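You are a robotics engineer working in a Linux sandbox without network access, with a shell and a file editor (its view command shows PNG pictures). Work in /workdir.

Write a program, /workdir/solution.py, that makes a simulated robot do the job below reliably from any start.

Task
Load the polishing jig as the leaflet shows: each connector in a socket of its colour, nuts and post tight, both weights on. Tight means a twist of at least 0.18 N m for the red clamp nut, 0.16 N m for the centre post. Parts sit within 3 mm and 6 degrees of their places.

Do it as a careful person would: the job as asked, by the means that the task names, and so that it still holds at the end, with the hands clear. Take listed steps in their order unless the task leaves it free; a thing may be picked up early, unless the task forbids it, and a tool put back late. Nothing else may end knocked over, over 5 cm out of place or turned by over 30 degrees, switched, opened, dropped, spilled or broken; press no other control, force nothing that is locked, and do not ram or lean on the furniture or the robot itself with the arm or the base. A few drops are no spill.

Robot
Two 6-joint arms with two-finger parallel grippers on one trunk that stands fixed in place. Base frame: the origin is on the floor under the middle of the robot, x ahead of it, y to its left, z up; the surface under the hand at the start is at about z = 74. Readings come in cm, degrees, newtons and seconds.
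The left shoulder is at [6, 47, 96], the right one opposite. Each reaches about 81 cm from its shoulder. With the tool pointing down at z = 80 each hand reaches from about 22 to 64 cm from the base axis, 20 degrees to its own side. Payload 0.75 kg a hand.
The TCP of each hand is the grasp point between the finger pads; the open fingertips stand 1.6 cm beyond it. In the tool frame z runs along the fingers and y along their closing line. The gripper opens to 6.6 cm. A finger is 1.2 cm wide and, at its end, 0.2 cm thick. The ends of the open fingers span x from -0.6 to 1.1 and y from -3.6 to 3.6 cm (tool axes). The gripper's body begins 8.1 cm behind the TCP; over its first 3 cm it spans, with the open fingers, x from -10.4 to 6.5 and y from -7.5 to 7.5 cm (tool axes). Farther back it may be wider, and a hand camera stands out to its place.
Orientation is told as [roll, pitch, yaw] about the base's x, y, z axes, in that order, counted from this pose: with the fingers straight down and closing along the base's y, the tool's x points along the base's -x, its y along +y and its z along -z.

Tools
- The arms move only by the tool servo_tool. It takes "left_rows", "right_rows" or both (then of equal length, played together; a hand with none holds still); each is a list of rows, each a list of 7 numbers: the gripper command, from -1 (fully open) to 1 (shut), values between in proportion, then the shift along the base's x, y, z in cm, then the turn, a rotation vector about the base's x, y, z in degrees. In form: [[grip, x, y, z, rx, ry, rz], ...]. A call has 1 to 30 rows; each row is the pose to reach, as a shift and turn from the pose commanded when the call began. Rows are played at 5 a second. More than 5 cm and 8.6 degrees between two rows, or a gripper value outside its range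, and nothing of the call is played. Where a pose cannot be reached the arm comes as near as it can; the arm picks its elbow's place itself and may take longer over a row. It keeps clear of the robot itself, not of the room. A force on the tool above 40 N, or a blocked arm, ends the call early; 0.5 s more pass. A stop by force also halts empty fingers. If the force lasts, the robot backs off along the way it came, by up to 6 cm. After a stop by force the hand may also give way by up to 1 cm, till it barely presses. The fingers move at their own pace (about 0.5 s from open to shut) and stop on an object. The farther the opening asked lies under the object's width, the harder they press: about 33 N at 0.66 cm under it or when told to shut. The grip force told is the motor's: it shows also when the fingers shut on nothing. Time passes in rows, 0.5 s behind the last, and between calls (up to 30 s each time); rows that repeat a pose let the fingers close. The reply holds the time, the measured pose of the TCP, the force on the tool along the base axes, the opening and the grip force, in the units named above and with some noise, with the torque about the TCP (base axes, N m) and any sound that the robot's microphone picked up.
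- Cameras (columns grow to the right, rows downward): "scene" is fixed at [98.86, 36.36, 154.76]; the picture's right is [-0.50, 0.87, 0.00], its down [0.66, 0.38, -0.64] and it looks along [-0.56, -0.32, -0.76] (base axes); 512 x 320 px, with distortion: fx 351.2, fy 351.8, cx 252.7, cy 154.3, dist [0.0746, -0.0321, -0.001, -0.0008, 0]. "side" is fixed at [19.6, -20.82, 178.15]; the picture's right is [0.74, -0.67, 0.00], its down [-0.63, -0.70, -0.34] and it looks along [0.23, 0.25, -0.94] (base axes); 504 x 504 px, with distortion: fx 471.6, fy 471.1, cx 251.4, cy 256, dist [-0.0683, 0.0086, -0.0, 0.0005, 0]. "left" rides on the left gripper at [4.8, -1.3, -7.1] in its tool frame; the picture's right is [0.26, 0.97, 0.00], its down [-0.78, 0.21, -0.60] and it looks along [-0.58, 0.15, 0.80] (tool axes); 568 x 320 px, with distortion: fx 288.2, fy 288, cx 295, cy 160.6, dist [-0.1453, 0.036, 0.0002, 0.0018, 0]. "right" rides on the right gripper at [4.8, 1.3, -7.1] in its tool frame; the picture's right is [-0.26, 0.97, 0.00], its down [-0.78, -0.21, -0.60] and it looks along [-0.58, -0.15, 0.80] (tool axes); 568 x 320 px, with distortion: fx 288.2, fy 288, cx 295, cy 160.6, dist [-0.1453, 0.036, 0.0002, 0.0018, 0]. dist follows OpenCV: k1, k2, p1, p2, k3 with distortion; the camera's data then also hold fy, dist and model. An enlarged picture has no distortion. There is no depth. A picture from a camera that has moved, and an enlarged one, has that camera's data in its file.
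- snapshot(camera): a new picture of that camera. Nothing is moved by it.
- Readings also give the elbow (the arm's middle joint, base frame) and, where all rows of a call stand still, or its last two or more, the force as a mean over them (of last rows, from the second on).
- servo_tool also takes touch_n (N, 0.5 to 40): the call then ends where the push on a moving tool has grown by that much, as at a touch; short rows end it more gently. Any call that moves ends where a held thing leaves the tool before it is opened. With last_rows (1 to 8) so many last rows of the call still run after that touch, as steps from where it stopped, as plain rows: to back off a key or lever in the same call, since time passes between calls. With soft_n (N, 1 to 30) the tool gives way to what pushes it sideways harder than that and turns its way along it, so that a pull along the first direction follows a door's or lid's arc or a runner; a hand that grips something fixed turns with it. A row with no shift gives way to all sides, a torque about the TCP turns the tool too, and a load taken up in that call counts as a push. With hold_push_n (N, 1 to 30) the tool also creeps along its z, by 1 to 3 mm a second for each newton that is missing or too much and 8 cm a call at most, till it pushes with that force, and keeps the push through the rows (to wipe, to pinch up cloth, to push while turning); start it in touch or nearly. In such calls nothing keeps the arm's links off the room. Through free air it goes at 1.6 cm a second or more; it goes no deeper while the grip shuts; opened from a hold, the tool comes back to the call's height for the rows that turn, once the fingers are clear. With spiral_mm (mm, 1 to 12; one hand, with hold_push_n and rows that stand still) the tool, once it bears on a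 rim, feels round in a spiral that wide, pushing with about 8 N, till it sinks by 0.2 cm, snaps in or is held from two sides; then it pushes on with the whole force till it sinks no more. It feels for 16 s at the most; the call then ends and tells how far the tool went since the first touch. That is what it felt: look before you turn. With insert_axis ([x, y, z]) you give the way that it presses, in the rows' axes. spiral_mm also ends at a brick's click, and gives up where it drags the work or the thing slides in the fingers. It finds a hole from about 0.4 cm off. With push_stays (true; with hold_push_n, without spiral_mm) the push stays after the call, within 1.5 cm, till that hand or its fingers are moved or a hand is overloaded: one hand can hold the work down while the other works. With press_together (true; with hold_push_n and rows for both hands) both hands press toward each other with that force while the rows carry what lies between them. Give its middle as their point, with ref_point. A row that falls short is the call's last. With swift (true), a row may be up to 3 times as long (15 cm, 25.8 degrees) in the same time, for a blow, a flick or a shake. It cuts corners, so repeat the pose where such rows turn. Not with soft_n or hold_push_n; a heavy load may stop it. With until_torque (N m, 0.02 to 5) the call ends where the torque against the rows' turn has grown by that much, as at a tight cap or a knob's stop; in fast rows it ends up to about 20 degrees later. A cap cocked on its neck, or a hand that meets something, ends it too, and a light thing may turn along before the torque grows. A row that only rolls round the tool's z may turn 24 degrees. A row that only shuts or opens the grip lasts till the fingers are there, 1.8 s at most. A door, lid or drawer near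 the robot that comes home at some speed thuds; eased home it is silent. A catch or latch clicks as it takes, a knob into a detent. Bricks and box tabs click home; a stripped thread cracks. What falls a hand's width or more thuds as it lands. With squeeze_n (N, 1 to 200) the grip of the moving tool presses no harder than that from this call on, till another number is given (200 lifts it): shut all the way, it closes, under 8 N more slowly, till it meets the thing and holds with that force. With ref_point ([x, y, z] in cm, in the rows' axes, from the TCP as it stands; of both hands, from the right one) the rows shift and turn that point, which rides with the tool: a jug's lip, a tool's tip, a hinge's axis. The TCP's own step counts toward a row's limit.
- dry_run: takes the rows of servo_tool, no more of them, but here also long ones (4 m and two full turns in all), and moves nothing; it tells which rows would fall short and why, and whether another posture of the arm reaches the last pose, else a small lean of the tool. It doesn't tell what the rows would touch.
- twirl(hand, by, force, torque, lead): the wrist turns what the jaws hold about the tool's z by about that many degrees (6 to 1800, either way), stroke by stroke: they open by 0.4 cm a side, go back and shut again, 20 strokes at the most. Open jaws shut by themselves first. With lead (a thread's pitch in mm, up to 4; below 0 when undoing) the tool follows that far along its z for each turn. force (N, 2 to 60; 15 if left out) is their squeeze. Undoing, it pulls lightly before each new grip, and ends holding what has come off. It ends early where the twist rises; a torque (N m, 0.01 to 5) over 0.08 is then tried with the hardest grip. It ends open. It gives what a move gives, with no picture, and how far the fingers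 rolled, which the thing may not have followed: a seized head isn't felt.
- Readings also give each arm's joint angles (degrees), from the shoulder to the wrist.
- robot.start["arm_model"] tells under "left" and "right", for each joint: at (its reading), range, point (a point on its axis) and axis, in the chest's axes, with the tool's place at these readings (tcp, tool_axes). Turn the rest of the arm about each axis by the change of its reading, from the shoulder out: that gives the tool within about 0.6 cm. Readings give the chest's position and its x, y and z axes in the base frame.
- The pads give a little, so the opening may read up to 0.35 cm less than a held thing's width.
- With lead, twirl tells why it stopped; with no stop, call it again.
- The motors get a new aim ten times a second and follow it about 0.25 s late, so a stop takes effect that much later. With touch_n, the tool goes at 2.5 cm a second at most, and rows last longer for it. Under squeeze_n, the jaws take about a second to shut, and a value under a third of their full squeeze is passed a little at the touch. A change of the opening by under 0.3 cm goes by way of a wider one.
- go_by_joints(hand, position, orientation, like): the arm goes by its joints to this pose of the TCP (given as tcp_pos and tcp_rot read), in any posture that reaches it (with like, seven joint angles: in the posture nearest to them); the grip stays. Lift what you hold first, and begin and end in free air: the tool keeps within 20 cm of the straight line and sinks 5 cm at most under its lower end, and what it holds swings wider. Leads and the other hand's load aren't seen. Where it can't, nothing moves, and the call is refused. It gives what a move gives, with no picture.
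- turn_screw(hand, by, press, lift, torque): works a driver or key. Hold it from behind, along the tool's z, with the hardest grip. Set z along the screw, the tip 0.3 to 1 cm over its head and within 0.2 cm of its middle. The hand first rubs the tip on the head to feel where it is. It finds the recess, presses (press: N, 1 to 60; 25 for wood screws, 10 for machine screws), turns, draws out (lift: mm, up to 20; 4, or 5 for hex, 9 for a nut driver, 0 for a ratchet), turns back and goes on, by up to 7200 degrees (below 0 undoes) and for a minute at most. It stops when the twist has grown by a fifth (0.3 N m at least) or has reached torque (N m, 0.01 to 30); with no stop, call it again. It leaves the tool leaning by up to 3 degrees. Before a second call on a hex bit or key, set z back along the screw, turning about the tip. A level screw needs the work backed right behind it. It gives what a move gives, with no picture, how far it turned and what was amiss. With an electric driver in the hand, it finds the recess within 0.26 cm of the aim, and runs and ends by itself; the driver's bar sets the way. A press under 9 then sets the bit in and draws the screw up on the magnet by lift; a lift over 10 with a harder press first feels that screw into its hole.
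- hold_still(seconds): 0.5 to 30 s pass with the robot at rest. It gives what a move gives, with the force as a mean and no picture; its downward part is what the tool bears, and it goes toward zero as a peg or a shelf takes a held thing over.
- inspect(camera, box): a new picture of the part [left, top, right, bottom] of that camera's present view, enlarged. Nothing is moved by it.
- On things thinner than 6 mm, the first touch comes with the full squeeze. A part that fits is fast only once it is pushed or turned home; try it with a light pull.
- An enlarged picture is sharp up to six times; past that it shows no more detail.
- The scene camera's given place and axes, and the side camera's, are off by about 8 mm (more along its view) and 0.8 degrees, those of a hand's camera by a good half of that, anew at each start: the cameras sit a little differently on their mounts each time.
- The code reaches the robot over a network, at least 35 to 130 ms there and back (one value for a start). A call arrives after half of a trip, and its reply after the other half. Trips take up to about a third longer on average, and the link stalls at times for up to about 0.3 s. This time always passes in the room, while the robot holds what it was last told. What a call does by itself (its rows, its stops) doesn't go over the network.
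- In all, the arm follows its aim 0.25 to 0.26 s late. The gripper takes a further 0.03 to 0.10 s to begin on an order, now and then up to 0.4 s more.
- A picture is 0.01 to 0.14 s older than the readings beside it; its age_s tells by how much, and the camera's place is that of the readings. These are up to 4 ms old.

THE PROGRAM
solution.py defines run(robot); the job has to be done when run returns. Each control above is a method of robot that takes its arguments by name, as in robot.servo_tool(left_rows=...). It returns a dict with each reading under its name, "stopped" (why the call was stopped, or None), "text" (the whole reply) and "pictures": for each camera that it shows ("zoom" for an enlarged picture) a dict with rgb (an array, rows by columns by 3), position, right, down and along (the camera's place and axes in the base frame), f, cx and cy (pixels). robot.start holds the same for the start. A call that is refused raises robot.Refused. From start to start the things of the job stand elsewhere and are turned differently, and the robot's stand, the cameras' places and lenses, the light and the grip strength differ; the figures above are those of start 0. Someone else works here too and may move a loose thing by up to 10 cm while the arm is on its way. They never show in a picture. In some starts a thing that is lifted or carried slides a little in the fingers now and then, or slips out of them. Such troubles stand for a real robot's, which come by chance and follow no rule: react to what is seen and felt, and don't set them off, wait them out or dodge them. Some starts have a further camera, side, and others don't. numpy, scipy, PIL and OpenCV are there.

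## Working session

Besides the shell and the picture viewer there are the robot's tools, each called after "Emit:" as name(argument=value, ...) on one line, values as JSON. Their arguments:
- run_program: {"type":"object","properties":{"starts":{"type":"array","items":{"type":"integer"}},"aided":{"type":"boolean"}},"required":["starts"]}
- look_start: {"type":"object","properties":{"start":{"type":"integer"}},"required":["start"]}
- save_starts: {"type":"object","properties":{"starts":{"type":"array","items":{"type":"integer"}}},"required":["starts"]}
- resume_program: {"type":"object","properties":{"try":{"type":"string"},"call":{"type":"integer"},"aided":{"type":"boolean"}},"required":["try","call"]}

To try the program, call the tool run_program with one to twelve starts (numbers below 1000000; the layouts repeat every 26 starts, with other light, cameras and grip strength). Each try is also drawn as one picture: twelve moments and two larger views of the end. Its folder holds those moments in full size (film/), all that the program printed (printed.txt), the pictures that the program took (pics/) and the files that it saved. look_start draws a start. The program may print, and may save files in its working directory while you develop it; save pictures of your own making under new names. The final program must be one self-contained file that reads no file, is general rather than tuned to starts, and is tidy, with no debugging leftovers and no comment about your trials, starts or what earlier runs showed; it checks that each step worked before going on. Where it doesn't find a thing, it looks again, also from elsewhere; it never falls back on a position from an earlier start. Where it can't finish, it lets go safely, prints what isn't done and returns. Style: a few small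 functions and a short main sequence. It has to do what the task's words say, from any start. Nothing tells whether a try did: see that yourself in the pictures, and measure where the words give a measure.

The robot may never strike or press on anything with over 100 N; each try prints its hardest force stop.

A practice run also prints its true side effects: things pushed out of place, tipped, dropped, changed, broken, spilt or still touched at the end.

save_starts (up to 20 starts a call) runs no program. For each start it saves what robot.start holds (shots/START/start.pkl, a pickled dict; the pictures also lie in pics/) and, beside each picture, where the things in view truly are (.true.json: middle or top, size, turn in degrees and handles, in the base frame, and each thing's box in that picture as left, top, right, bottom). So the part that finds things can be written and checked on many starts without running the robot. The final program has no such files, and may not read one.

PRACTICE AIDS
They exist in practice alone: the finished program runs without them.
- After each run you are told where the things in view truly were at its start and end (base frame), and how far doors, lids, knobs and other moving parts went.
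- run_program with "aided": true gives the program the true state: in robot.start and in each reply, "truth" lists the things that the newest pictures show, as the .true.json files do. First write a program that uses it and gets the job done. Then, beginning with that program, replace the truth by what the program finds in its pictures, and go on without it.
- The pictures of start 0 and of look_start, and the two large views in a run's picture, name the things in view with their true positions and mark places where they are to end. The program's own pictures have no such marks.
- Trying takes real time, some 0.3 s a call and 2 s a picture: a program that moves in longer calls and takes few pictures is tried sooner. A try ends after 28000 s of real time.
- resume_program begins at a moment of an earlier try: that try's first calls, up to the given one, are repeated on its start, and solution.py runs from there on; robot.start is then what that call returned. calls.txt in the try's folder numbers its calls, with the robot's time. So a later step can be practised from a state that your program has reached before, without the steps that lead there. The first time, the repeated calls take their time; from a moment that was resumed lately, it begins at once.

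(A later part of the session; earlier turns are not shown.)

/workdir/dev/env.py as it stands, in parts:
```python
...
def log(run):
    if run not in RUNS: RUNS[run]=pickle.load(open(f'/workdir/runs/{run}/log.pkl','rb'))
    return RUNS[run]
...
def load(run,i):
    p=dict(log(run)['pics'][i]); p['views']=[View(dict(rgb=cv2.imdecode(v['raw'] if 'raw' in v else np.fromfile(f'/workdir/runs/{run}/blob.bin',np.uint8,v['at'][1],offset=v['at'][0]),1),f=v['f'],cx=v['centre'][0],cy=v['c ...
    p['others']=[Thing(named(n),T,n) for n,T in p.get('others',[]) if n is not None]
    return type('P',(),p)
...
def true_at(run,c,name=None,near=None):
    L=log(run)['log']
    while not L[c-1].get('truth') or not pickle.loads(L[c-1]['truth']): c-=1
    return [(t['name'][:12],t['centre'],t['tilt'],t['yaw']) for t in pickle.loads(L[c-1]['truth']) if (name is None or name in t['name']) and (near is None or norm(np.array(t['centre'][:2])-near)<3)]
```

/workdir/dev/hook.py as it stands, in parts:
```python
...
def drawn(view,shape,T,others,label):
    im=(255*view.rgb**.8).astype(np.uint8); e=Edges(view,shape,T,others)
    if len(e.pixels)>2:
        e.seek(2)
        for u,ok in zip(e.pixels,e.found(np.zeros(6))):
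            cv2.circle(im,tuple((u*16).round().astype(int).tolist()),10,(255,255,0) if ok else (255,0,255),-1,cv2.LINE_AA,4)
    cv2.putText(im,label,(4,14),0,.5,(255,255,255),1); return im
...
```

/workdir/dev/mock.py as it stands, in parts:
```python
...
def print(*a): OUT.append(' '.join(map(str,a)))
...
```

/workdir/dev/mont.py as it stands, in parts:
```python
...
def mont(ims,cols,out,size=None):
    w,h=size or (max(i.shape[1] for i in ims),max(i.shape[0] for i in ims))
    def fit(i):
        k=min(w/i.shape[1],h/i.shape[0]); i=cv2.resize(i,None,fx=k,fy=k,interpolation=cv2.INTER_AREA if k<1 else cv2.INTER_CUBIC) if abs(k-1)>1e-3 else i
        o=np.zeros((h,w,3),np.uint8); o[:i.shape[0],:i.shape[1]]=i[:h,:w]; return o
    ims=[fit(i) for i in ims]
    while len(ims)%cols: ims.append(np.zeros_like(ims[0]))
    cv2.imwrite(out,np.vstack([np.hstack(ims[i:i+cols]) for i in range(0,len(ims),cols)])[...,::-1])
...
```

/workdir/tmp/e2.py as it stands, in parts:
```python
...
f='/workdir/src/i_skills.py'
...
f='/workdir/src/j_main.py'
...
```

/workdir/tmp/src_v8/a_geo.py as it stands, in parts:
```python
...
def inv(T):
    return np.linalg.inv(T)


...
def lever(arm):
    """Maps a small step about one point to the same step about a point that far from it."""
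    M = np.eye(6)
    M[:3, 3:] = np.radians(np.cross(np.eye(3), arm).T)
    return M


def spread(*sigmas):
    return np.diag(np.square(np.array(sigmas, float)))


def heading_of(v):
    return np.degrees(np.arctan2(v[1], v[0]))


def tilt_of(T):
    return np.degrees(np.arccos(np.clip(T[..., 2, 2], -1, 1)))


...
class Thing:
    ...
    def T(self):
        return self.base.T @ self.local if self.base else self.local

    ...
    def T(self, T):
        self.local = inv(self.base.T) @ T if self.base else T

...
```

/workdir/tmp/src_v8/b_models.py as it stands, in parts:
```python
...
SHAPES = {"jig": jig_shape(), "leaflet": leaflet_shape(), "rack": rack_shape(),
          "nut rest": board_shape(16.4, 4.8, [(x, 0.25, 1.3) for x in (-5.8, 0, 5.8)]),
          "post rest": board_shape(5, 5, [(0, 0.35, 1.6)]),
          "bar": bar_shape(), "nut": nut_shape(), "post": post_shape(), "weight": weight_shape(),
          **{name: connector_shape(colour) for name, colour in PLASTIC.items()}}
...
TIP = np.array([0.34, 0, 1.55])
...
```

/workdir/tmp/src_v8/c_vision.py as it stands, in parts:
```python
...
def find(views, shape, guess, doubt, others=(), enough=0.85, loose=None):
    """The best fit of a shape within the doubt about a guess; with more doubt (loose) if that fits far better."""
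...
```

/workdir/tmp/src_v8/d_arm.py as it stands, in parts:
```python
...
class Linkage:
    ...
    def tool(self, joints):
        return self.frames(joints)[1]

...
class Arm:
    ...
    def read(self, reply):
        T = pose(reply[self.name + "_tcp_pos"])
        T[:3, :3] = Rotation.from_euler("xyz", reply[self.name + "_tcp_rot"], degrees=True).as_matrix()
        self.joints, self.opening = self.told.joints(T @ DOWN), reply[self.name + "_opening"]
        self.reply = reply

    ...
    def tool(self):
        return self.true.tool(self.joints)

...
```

```bash
cd /workdir && cat tmp/f4.py; echo -----; cat tmp/r3.py; echo -----; cat dev/env.py; echo ----; cat dev/hook.py; echo ----; cat dev/x2.py dev/x3.py
```

```text
exec(open('/workdir/dev/env.py').read())
O=sum((pickle.load(open(f'/workdir/tmp/f3_{k}.pkl','rb')) for k in (0,1)),[])
for kind in (PLASTIC,['bar'],['nut'],['post'],['weight']):
    o=[x for x in O if x[2] in kind and not (x[0].endswith('114') and x[2]=='beige')]; print(list(kind),len(o))
    for k in range(4):
        s=np.array([x[4][k][0] for x in o]); g=np.array([gap(x[4][k][2],x[4][0][2]) for x in o])
        tl=[]
        for x in o:
            T=x[4][k][2]; sh=SHAPES[x[2]]; mid=carry(T,(sh.low+sh.high)/2); nm={'bar':'clamp bar','nut':'red clamp','post':'centre','weight':'ring'}.get(x[2],x[2])
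            c=[t for t in x[5] if t[0].startswith(nm)]
            if c:
                t=max(c,key=lambda t:t[1][2]); tl.append((abs(tilt_of(T)-t[2]),abs((heading_of(T[:,0])-t[3]+45)%90-45)))
        print('  ',k,np.percentile(s,[2,10,50]),'diff',np.abs(g).mean(0),np.percentile(norm(g[:,:3]),[90,99]),'tilt/yaw err',np.mean(tl,0),np.percentile(tl,95,axis=0))
o=[x for x in O if x[0].endswith('114') and x[2]=='beige']
print(np.array([[r[0] for r in x[4]] for x in o]).T)
-----
exec(open('/workdir/dev/env.py').read())
def test(view,rackT,conn0,others,doubt):
    foot=conn0[:3,3]; sw=lever(rackT[:3,3]-foot)
    a=find([view],SHAPES['rack'],rackT,doubt,others)
    w=find([view],SHAPES['rack'],rackT,doubt,others,loose=KNOCKED)
    b=find([view],SHAPES['rack'],raised(rackT,2.7),sw@spread(.2,.2,.3,10,10,4)@sw.T,others)
    rise=lambda f:(carry(f.T@inv(rackT),foot)-foot)[2]
    return [a.score,a.count,w.score,w.count,tilt_of(w.T),rise(w),b.score,b.count,tilt_of(b.T),rise(b)],(a,w,b)
run='030_start20'; r,c,f=load(run,135),load(run,137),load(run,138)
oth=[t for t in f.others if t.kind!='rack']
o,fits=test(f.views[0],r.fit,c.fit,oth,r.doubt); print(np.array(o))
ims=[drawn(f.views[0],SHAPES['rack'],x.T,oth,'') for x in fits]; mont(ims,3,'/workdir/tmp/m.png',(520,330))
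R=[]
for d in sorted(glob.glob('/workdir/runs/03[13]_*')):
    run=d.split('/')[-1]; P=log(run)['pics']
    for i,q in enumerate(P):
        if q.get('shape')=='rack' and 'fit' in q and P[i-1].get('shape') in PLASTIC and P[i-2].get('shape') in PLASTIC and P[i-3].get('shape')=='rack' and 'fit' in P[i-1] and q['log']>P[i-1]['log']+2 and q['log']<P[i-1]['log']+14 and P[i-1]['log']-P[i-2]['log']==2:
            p=load(run,i); R.append(test(p.views[0],p.guess,P[i-1]['fit'],p.others,p.doubt)[0])
    RUNS.clear()
R=np.array(R); print(len(R)); print(np.percentile(R,[0,5,50,95,100],axis=0)); print(R[np.argsort(-R[:,6])[:12]])
-----
import sys,pickle,time,glob,os; sys.path.insert(0,'/workdir/dev'); sys.path.insert(0,'/workdir'); from mont import mont

for f in sorted(glob.glob('/workdir/src/*.py'))+['/workdir/dev/viz.py']: exec(compile(open(f).read(),f,'exec'))
np.set_printoptions(precision=2, suppress=True, linewidth=200)
RUNS={}
def log(run):
    if run not in RUNS: RUNS[run]=pickle.load(open(f'/workdir/runs/{run}/log.pkl','rb'))
    return RUNS[run]
PALMS={'palm1':palm_shape(1),'palm-1':palm_shape(-1)}
def named(n): return jaws(float(n)) if not isinstance(n,str) else SHAPES.get(n) or PALMS.get(n) or STAND.shape
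def load(run,i):
    p=dict(log(run)['pics'][i]); p['views']=[View(dict(rgb=cv2.imdecode(v['raw'] if 'raw' in v else np.fromfile(f'/workdir/runs/{run}/blob.bin',np.uint8,v['at'][1],offset=v['at'][0]),1),f=v['f'],cx=v['centre'][0],cy=v['centre'][1]),v['T']) for v in p.get('views',[p])]
    p['others']=[Thing(named(n),T,n) for n,T in p.get('others',[]) if n is not None]
    return type('P',(),p)
exec('def drawn('+open('/workdir/dev/hook.py').read().split('def drawn(')[1].split('def note(')[0])
def true_at(run,c,name=None,near=None):
    L=log(run)['log']
    while not L[c-1].get('truth') or not pickle.loads(L[c-1]['truth']): c-=1
    return [(t['name'][:12],t['centre'],t['tilt'],t['yaw']) for t in pickle.loads(L[c-1]['truth']) if (name is None or name in t['name']) and (near is None or norm(np.array(t['centre'][:2])-near)<3)]
----

import pickle,time,os
np.set_printoptions(precision=2, suppress=True, linewidth=200)
LOG=[];PICS=[]
_print=print; _TR=open('trace.txt','w',buffering=1)
def print(*a):
    _print(*a,file=_TR)
    if str(a[0]).startswith(('Trouble','Stopped','The jig','cpu')): _print(f'c{len(LOG)}',*a)
class Spy:
    def __init__(s,r): s.r=r; s.start=r.start; s.Refused=r.Refused; s.n=0
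    def __getattr__(s,k):
        f=getattr(s.r,k)
        def g(**kw):
            o=f(**kw); s.n+=1
            LOG.append(dict(call=k,kw=kw,o={a:b for a,b in o.items() if a not in('pictures','truth')},truth=pickle.dumps(o.get('truth')) if k=='inspect' else None))
            return o
        return g
def dump(**kw): pickle.dump(dict(log=LOG,pics=PICS,**kw),open('log.pkl','wb'))
def drawn(view,shape,T,others,label):
    im=(255*view.rgb**.8).astype(np.uint8); e=Edges(view,shape,T,others)
    if len(e.pixels)>2:
        e.seek(2)
        for u,ok in zip(e.pixels,e.found(np.zeros(6))):
            cv2.circle(im,tuple((u*16).round().astype(int).tolist()),10,(255,255,0) if ok else (255,0,255),-1,cv2.LINE_AA,4)
    cv2.putText(im,label,(4,14),0,.5,(255,255,255),1); return im
_BLOB=open('blob.bin','wb')
def keep(v):
    b=cv2.imencode('.png',(v.rgb*255).round().astype(np.uint8))[1].tobytes(); at=_BLOB.tell(); _BLOB.write(b); _BLOB.flush()
    return dict(at=(at,len(b)),T=v.T,f=v.f,centre=v.centre)
def note(views,shape,guess,doubt,others,f):
    raw=keep
    PICS.append(dict(views=[raw(v) for v in views],guess=guess,doubt=doubt,shape=name_of(shape),others=[(name_of(t.shape),t.T) for t in others],fit=f.T,score=f.score,count=f.count,log=len(LOG)))
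    print(f'    #{len(PICS)-1} c{len(LOG)} {name_of(shape)}{"*"*len(views)} {f.score:.2f}/{f.count}',gap(f.T,guess))
_find=find; DEPTH=[0]
def find(views,shape,guess,doubt,others=(),*a,**k):
    DEPTH[0]+=1; f=_find(views,shape,guess,doubt,others,*a,**k); DEPTH[0]-=1
    if not DEPTH[0]: note(views,shape,guess,doubt,others,f)
    return f
_Fit=Fit
def Fit(views,shape,guess,doubt,others=(),*a,**k):
    f=_Fit(views,shape,guess,doubt,others,*a,**k)
    if not DEPTH[0]: note(views,shape,guess,doubt,others,f)
    return f
def snap(v,**k):
    PICS.append(dict(views=[keep(v)],log=len(LOG),**k))

def name_of(shape):
    for k,v in {**SHAPES,'stand':STAND.shape}.items():
        if v is shape: return k
    if len(shape.firsts)==4 and shape.low[2]<-20: return 'palm%d'%(1 if shape.skin[shape.skin[:,0]>6,1].mean()>0 else -1)
    return round(2*np.abs(shape.skin[np.abs(shape.skin[:,2]-TIP[2])<.02,1]).min(),2) if (np.abs(shape.skin[:,2]-TIP[2])<.02).any() else None

_ov=Overview.__init__
def _ovi(s,eye,*a):
    _ov(s,eye,*a); h=isinstance(eye,Hand); snap(s.view,shape='overview',**(dict(tool=eye.tool,opening=eye.opening,side=eye.side) if h else {})); print(f'  #{len(PICS)-1} overview',eye.name,eye.tool[:3,3] if h else '')
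Overview.__init__=_ovi
----
START={}
KIND={'clamp bar':'bar','red clamp nut':'nut','centre post':'post','ring weight':'weight','blue stub connector':'blue','teal stub connector':'teal','beige stub connector':'beige','connector rack':'rack'}
run1=run
def run(robot):
    t=time.process_time()
    try: run1(Spy(robot))
    finally: dump(); print('cpu',round(time.process_time()-t),'pics',len(PICS))
def outside(robot,cam,P,half):
    c=Camera(type('R',(),dict(start=START or robot.start)),cam); c.robot=robot; r=c.take(c.T,np.array([P],float),half); snap(View(r))
def save(name,hands,things):
    pickle.dump(dict(n=len(LOG),on={k:v for k,v in hands[0].onlooker.__dict__.items() if k!='robot'},hands=[{k:v for k,v in h.__dict__.items() if k in("width",'aim','joints','opening','grip','heading','sent','doubt','mount','told_mount','hold','mounts','lessons')}|dict(errors=h.true.errors,held=things.index(h.held) if h.held else None,camera={k:v for k,v in h.camera.__dict__.items() if k!='robot'}) for h in hands],things=[(t.kind,t.T,things.index(t.base) if t.base else None) for t in things],cleared=[t.cleared for t in things]),open(f'state_{name}.pkl','wb')); print('CHECKPOINT',name,len(LOG))
def restore(robot,path):
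    START.update(pickle.load(open('/workdir/shots/%d/start.pkl'%(int(path.split('start')[1].split('/')[0])%26),'rb')))
    d=pickle.load(open(path,'rb')); hands=[]; on=Onlooker.__new__(Onlooker); on.__dict__.update(d['on']); on.robot=robot
    things=[STAND if k=='stand' else Thing(SHAPES[k],T,k) for k,T,b in d['things']]
    for t,c in zip(things,d.get('cleared',[])): t.cleared=c
    for t,(k,T,b) in zip(things,d['things']):
        if b is not None: t.rest_on(things[b])
    for name,v in zip(('left','right'),d['hands']):
        h=Hand.__new__(Hand); h.robot,h.name,h.side=robot,name,1 if name=='right' else -1
        h.told,h.true,h.palm=Linkage(h.side),Linkage(h.side,v.pop('errors')),palm_shape(h.side)
        h.camera=Camera.__new__(Camera); h.camera.__dict__.update(v.pop('camera')); h.camera.robot=robot; h.onlooker=on
        h.__dict__.update(v); h.sent=v.get('sent',h.told.tool(h.aim)); h.held=None if h.held is None else things[h.held]; hands.append(h)
    return hands,things
import inspect as _insp
def trace(name,show=lambda *a,**k:''):
    f=globals()[name]
    def g(*a,**k):
        t=time.process_time(); print(f'> {name} c{len(LOG)}',show(*a,**k))
        r=f(*a,**k)
        return r
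    globals()[name]=g
def after(name,show):
    f=globals()[name]
    def g(*a,**k):
        r=f(*a,**k); print(f'  < {name} c{len(LOG)}',show(r,*a,**k)); return r
    globals()[name]=g
trace('pick',lambda h,p,g,t:f'{h.name} {p.kind} az{AZIMUTHS[g[0]]} sl{SLANTS[g[1]]} {p.T[:3,3]} tilt {tilt_of(p.T):.0f}')
trace('insert',lambda h,s,t:f'{s.name} az{heading_of(h.tool[:,2]):.0f}')
trace('set_down',lambda h,e,t:f'{e[:3,3]} tilt {tilt_of(e):.0f}'); trace('survey',lambda h,t,w:[k for k in w if sum(x.kind==k for x in t)<w[k]])
after('peck',lambda r,h,g:f'{gap(h.tool@h.hold,g@h.hold)}')
after('sink',lambda r,h,s:f'{gap(h.tool@h.hold,s.T)}')
after('gauge',lambda r,*a:r if r is None else round(r,2))
after('widest_arc',lambda r,*a:(r[0].name,SLANTS[r[1]],r[2],r[3]))
after('next_leg',lambda r,*a:f'cpu {time.process_time():.0f}')
_orbit=orbit
def orbit(hand,part,start,angle,*a):
    r=_orbit(hand,part,start,angle,*a)
    if angle<0 and 0: print(f'  orbit c{len(LOG)} to {heading_of(hand.tool[:,2]):.0f}',np.array(hand.reply[hand.name+'_torque']),hand.opening)
    return r
_fill=fill; DONE=[]
def fill(hands,seats,things):
    print(f'== {seats[0].name} c{len(LOG)} t{LOG[-1]["o"].get("time_s") if LOG else 0}'); _fill(hands,seats,things); DONE.append(1); save(f's{len(DONE)}',hands,things); dump()
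_ready=get_ready
def get_ready(hands,things):
    j=_ready(hands,things); save('survey',hands,things); print('THINGS',*[f'{t.kind}{t.T[:3,3].round(1).tolist()}/{tilt_of(t.T):.0f}' for t in things]); return j
after('clearing_leg',lambda r,*a:r and (r.part.kind,r.end[:3,3],bool(r.mark)))
trace('haul',lambda l,t:f'{l.hand.name} {l.part.kind} az{AZIMUTHS[l.grip[0]]} sl{SLANTS[l.grip[1]]} {l.mark.T[:3,3]} {l.cost:.1f}')
after('miss_of',lambda r,*a:np.array(r))
after('stands',lambda r,*a:r)
trace('recover'); trace('screw'); after('stroke',lambda r,*a:np.array(r))
TROUBLES=[]; _recover=recover
class Enough(Exception): pass
def recover(hands,part,things):
    TROUBLES.append(1); dump()
    if len(TROUBLES)>MOST or len(LOG)>2600: print('Stopped by dev'); raise Enough
    _recover(hands,part,things); print('THINGS',*[f'{t.kind}{t.T[:3,3].round(1).tolist()}/{tilt_of(t.T):.0f}' for t in things if t.kind in GRIPS])
MOST=6
_run2=run
def run(robot):
    with suppress(Enough): _run2(robot)
def resume(robot,path,first):
    hands,things=restore(robot,path); jig=next(t for t in things if t.kind=='jig'); DONE.extend([0]*first)
    seats=seats_of(jig)
    for k in range(first,len(seats)): fill(hands,seats[k:],things)
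    print('The jig is loaded.'); clear_off(hands,things)
```

```bash
cd /workdir && grep -n "#1[2-6][0-9] " runs/033_start118/trace.txt | head -60; cat dev/ed.py; cat tmp/f3.py
```

```text
148:    #120 c217 blue** 0.88/345 [ 0.04 -0.02  0.01  0.07 -0.1   0.04]
156:    #121 c220 rack* 0.94/321 [ 0.03  0.02  0.    0.28 -0.11  0.06]
157:    #122 c221 beige* 0.86/202 [-0.01 -0.06 -0.02 -0.53  0.11  0.3 ]
158:    #123 c223 beige* 0.86/207 [-0.01 -0.04 -0.01 -0.16  0.21 -0.09]
159:    #124 c227 rack* 0.95/255 [-0.02 -0.04  0.   -0.03  0.18 -0.32]
160:    #125 c228 beige* 0.86/185 [ 0.08 -0.04  0.05 -0.94 -1.01  0.82]
162:    #126 c231 jig* 0.90/707 [ 0.04  0.01 -0.01 -0.07 -0.04  0.02]
163:    #127 c233 jig* 0.96/495 [-0.02  0.02  0.   -0.05 -0.03 -0.08]
164:    #128 c234 beige* 0.44/167 [-0.05  0.1   0.02  1.25  0.73 -3.07]
165:    #129 c235 jig* 0.89/1004 [-0.01 -0.05  0.03  0.09  0.05  0.04]
166:    #130 c235 beige** 0.51/281 [ 0.14  0.18 -0.07  1.95 -0.2  -3.34]
168:    #131 c240 beige* 0.64/133 [-0.09  0.13  0.03  1.07  0.77 -0.95]
169:    #132 c241 jig* 0.89/994 [-0.01 -0.03  0.02  0.04 -0.02  0.  ]
170:    #133 c241 beige** 0.67/243 [ 0.19  0.12  0.03  1.58 -2.71 -0.01]
172:    #134 c243 beige* 0.44/119 [-0.04 -0.17 -0.02 -3.26 -0.07 -0.11]
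173:    #135 c244 jig* 0.89/1011 [ 0.    0.03 -0.01 -0.01  0.    0.01]
174:    #136 c244 beige** 0.55/254 [-0.07 -0.19 -0.07 -3.96  1.17  0.11]
176:    #137 c251 beige* 0.50/94 [ 0.    0.05  0.    1.06  0.27 -1.43]
177:    #138 c252 jig* 0.88/992 [-0.   -0.03  0.01  0.01 -0.01 -0.01]
178:    #139 c252 beige** 0.51/240 [ 0.12  0.29  0.02  6.18 -2.54  0.36]
180:    #140 c254 beige* 0.47/128 [ 0.16 -0.21 -0.03 -4.58 -3.26 -1.23]
181:    #141 c255 jig* 0.89/1010 [ 0.    0.03 -0.01 -0.01  0.02  0.01]
182:    #142 c255 beige** 0.51/258 [-0.29 -0.18 -0.01 -3.6   5.8   0.21]
184:    #143 c261 beige* 0.47/93 [-0.07  0.14  0.    3.18  1.7   0.23]
185:    #144 c262 jig* 0.88/994 [ 0.    0.01 -0.03  0.01 -0.01 -0.01]
186:    #145 c262 beige** 0.63/198 [ 0.14  0.05  0.05  0.9  -2.36 -0.39]
188:    #146 c264 beige* 0.46/125 [-0.07 -0.15 -0.03 -2.79  0.72 -0.2 ]
189:    #147 c265 jig* 0.90/1004 [ 0.   -0.01  0.03 -0.    0.01  0.01]
190:    #148 c265 beige** 0.52/265 [-0.02 -0.05 -0.06 -1.22  0.39 -1.37]
192:    #149 c273 beige* 0.54/91 [-0.02  0.14  0.02  2.81  1.31  1.08]
193:    #150 c274 jig* 0.89/995 [-0.01 -0.02  0.01  0.01 -0.02 -0.01]
194:    #151 c274 beige** 0.59/217 [ 0.1   0.07  0.12  1.78 -2.96  1.63]
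196:    #152 c276 beige* 0.58/116 [-0.1  -0.17 -0.03 -2.28  1.53 -2.16]
197:    #153 c277 jig* 0.88/1006 [ 0.    0.03 -0.01 -0.02  0.01  0.  ]
198:    #154 c277 beige** 0.62/258 [ 0.08  0.01 -0.    0.18 -0.65 -2.92]
200:    #155 c289 beige* 0.43/103 [-0.35  0.07 -0.04  2.62  5.76  0.73]
201:    #156 c290 jig* 0.89/993 [-0.   -0.03  0.01  0.01 -0.01 -0.  ]
202:    #157 c290 beige** 0.51/239 [ 0.02  0.12 -0.1   2.73 -0.83 -1.93]
204:    #158 c292 beige* 0.53/148 [-0.   -0.12  0.1  -2.61  0.63  1.01]
205:    #159 c293 jig* 0.90/999 [ 0.    0.01  0.01 -0.01  0.03 -0.01]
206:    #160 c293 beige** 0.53/299 [-0.01 -0.06 -0.04 -1.55  0.26 -1.61]
208:    #161 c299 beige* 0.49/120 [-0.07  0.04  0.01  1.04  1.32 -0.5 ]
209:    #162 c300 jig* 0.89/993 [-0.   -0.02 -0.    0.   -0.02 -0.  ]
210:    #163 c300 beige** 0.55/238 [-0.08 -0.09 -0.01 -0.66  0.24 -2.61]
213:    #164 c304 beige* 0.89/148 [  0.01  -0.15   0.07  -0.92  -0.24 -10.92]
214:    #165 c305 jig* 0.89/1001 [ 0.01  0.03 -0.02 -0.02  0.01 -0.01]
215:    #166 c305 beige** 0.89/295 [-0.03 -0.03  0.06  0.2  -0.35 -1.34]
217:    #167 c312 beige* 0.87/117 [-0.   -0.05  0.02 -0.71 -0.29 -0.06]
218:    #168 c313 jig* 0.90/978 [ 0.    0.01 -0.02  0.02  0.   -0.01]
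219:    #169 c313 beige** 0.85/215 [ 0.01  0.01 -0.04 -0.37  0.28  0.06]
def sub(f,a,b,n=1):
    s=open(f).read(); assert s.count(a)>=1,(f,a); open(f,'w').write(s.replace(a,b,n))
def between(f,a,b,new):
    s=open(f).read(); i=s.index(a); j=s.index(b,i) if b else len(s); open(f,'w').write(s[:i]+new+s[j:])
exec(open('/workdir/dev/env.py').read())
def slip(tool,hold,*s):
    axes = lever(tool[:3, :3] @ (hold[:3, 3] - TIP)) @ np.kron(np.eye(2), tool[:3, :3]); return axes @ spread(*s) @ axes.T
out=[]
for d in sorted(glob.glob('/workdir/runs/03[13]_*'))[int(sys.argv[1])::2]:
    run=d.split('/')[-1]; P=log(run)['pics']
    for i,q in enumerate(P):
        if i>2 and 'fit' in q and len(q['views'])==2 and P[i-1].get('shape')=='jig' and P[i-2].get('shape')==q['shape'] and P[i-2]['log']==q['log']-1 and not(run.endswith('114') and 200<i<380):
            a,b=load(run,i-2),load(run,i); tool=a.others[0].T; s=SHAPES[q['shape']]; L=slip(tool,inv(tool)@a.guess,0.3,0.1,0.3,3,8,4)
            r=[b]+[find(b.views,s,a.guess,D,a.others,0.7,LL) for D,LL in ((a.doubt,L),(2*a.doubt,L),(2*a.doubt,L+spread(0,0,0,0,0,5)))]
            rs=[(b.score,b.count,b.fit)]+[(f.score,f.count,f.T) for f in r[1:]]
            out.append((run,i,q['shape'],a.guess,rs,true_at(run,q['log'])))
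    RUNS.clear()
pickle.dump(out,open(f'/workdir/tmp/f3_{sys.argv[1]}.pkl','wb'))
```

```bash
cd /workdir && cat > tmp/f5.py <<'E'
exec(open('/workdir/dev/env.py').read())
def slip(tool,hold,*s):
    axes = lever(tool[:3, :3] @ (hold[:3, 3] - TIP)) @ np.kron(np.eye(2), tool[:3, :3]); return axes @ spread(*s) @ axes.T
run='033_start118'
ims=[]
for i in (130,133,136,139,142,145,148):
    a,b=load(run,i-2),load(run,i); tool=a.others[0].T; s=SHAPES['beige']
    row=[]
    for extra in (0,8,15):
        L=slip(tool,inv(tool)@a.guess,0.3,0.1,0.3,5,8,6)+spread(0,0,0,0,0,extra)
        t=time.time(); f=find(b.views,s,a.guess,a.doubt,a.others,0.7,L)
        row.append(f'{f.score:.2f}/{f.count} yaw {heading_of(f.T[:,0]):.0f} tilt {tilt_of(f.T):.1f} {f.T[:3,3]} {time.time()-t:.1f}s')
        if i in (130,136): ims+= [drawn(v,s,f.T,a.others,str(extra)) for v in b.views]
    print(i,*row,sep='\n   '); print('   ',true_at(run,log(run)['pics'][i]['log'],'beige'))
mont(ims,6,'/workdir/tmp/m.png',(300,300))
E
python3 tmp/f5.py; sed -n 1,60p src/f_plan.py
```

```text
130
   0.51/281 yaw -153 tilt 1.8 [51.27  6.8  78.05] 0.8s
   0.51/281 yaw -153 tilt 1.8 [51.27  6.8  78.05] 1.0s
   0.51/281 yaw -153 tilt 1.8 [51.27  6.8  78.05] 0.9s
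    [('beige stub c', [50.8, 6.3, 80.4], 2, 0.0), ('beige stub c', [47.1, 27.6, 76.9], 0, -95.0)]
133
   0.66/243 yaw -150 tilt 3.3 [51.09  6.89 77.3 ] 0.6s
   0.66/243 yaw -150 tilt 3.3 [51.09  6.89 77.3 ] 0.8s
   0.84/235 yaw -176 tilt 3.7 [50.89  6.38 77.31] 0.8s
    [('beige stub c', [50.6, 6.2, 79.6], 3, 3.0), ('beige stub c', [47.1, 27.6, 76.9], 0, -95.0)]
136
   0.89/280 yaw -175 tilt 2.9 [50.92  6.35 78.23] 0.9s
   0.88/277 yaw -176 tilt 3.0 [50.92  6.35 78.23] 0.9s
   0.88/275 yaw -177 tilt 3.0 [50.92  6.35 78.23] 0.9s
    [('beige stub c', [50.6, 6.2, 80.5], 4, 3.0), ('beige stub c', [47.1, 27.6, 76.9], 0, -95.0)]
139
   0.66/202 yaw -152 tilt 1.8 [51.1   6.64 77.27] 0.7s
   0.66/202 yaw -152 tilt 1.8 [51.1   6.64 77.27] 0.7s
   0.66/202 yaw -152 tilt 1.8 [51.1   6.64 77.27] 0.8s
    [('beige stub c', [50.6, 6.1, 79.6], 3, 4.0), ('beige stub c', [47.1, 27.6, 76.9], 0, -95.0)]
142
   0.56/254 yaw -151 tilt 0.3 [51.03  6.61 78.2 ] 0.8s
   0.56/254 yaw -151 tilt 0.3 [51.03  6.61 78.2 ] 0.9s
   0.56/254 yaw -151 tilt 0.3 [51.03  6.61 78.2 ] 0.8s
    [('beige stub c', [50.6, 6.1, 80.6], 3, 4.0), ('beige stub c', [47.1, 27.6, 76.9], 0, -95.0)]
145
   0.80/250 yaw -172 tilt 1.1 [50.92  6.18 77.35] 0.7s
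   0.80/251 yaw -172 tilt 1.0 [50.92  6.19 77.35] 0.8s
   0.79/253 yaw -172 tilt 1.0 [50.92  6.18 77.35] 0.8s
    [('beige stub c', [50.6, 5.9, 79.6], 2, 6.0), ('beige stub c', [47.1, 27.6, 76.9], 0, -95.0)]
148
   0.88/281 yaw -173 tilt 0.9 [51.09  6.01 78.44] 0.4s
   0.91/289 yaw -173 tilt 0.9 [51.09  6.   78.44] 0.5s
   0.91/289 yaw -173 tilt 0.9 [51.09  6.   78.44] 0.4s
    [('beige stub c', [50.8, 5.8, 80.7], 2, 6.0), ('beige stub c', [47.1, 27.6, 76.9], 0, -95.0)]


# ---------------------------------------------------------------- choosing grasps

AZIMUTHS, SLANTS = np.arange(0, 360, 15), np.arange(-180, 180, 5)
BACK = pose((0, 0, -7))
DETOUR, HOPELESS, GRAZE = 5, 20, -0.15

# One move of a part: who takes it how, and where to. In a rough one, grip and end are those of a mark on the part.
Leg = namedtuple("Leg", "cost hand part grip end mark", defaults=[None])


class Grips:
    """The ways to hold a kind of part: from any azimuth about its axis, at any slant to it.

    Where the jaws meet a flat side askew, they turn the part square as they shut.
    """

    def __init__(self, height, depth, widths, alike, lying, skews=0):
        self.point, self.lying = UP * height, lying
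        self.poses = spin(2, AZIMUTHS)[:, None] @ pose(self.point) @ spin(1, -SLANTS) @ DOWN @ pose(TIP * (-1, 0, 0))
        self.poses = self.poses @ pose(-UP * depth)
        self.widths, self.skews = np.resize(widths, len(AZIMUTHS)), np.resize(skews, len(AZIMUTHS))
        self.spans, self.square = self.widths + 0.05 * np.abs(self.skews), (AZIMUTHS - self.skews) % 360 // 15
        self.turns = np.arange(0, 360, alike)


GRIPS = {"bar": Grips(0.45, 1.2, [1.8, 1.8, 1.8, 1.8, 0, 0, 5.6, 0, 0, 1.8, 1.8, 1.8], 180, 90,
                      [0, 15, 30, 45, 0, 0, 0, 0, 0, -45, -30, -15]),
         "nut": Grips(2.55, 0.8, 2.56, 15, 75), "post": Grips(7.3, 0.8, 2.96, 15, 85),
         "weight": Grips(0.7, 0.9, 4.78, 15, 90), **{colour: Grips(3.4, 1.15, 0.53, 180, 90) for colour in PLASTIC},
         "pinch": Grips(0.5, 1.1, 5.3, 15, 90), "hook": Grips(0.3, 0.9, 0.01, 15, 90)}


def gape(width):
    """The opening with which the fingers go round a part."""
    return round(min(width + 1.3, OPEN), 2)


def clearance(shape, poses, things):
    """How far a shape stays from the things at each of these poses."""
    least, skin, back = np.full(len(poses), 9.0), carry(poses, shape.skin), inv(poses)
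    low, high = skin.min(axis=(0, 1)) - 2, skin.max(axis=(0, 1)) + 2
    for thing in things:
        points = carry(thing.T, thing.shape.skin)
        if (points.min(axis=0) < high).all() and (points.max(axis=0) > low).all():
            least = np.minimum(least, thing.shape.clearance(carry(inv(thing.T), skin)).min(axis=1))
            points = points[((points > low) & (points < high)).all(axis=1)]
            least = np.minimum(least, shape.clearance(carry(back, points)).min(axis=1, initial=9))
    return least


def height_of(shape, poses):
    """How high a shape's lowest point lies above the table."""
    return (poses[..., 2, :3] @ shape.skin.T).min(axis=-1) + poses[..., 2, 3] - TABLE


def tools_for(part, T):
    """The tool's pose for every grasp on a part at T, with the fingertips kept off what it rests on."""
    tools = T @ GRIPS[part.kind].poses
```

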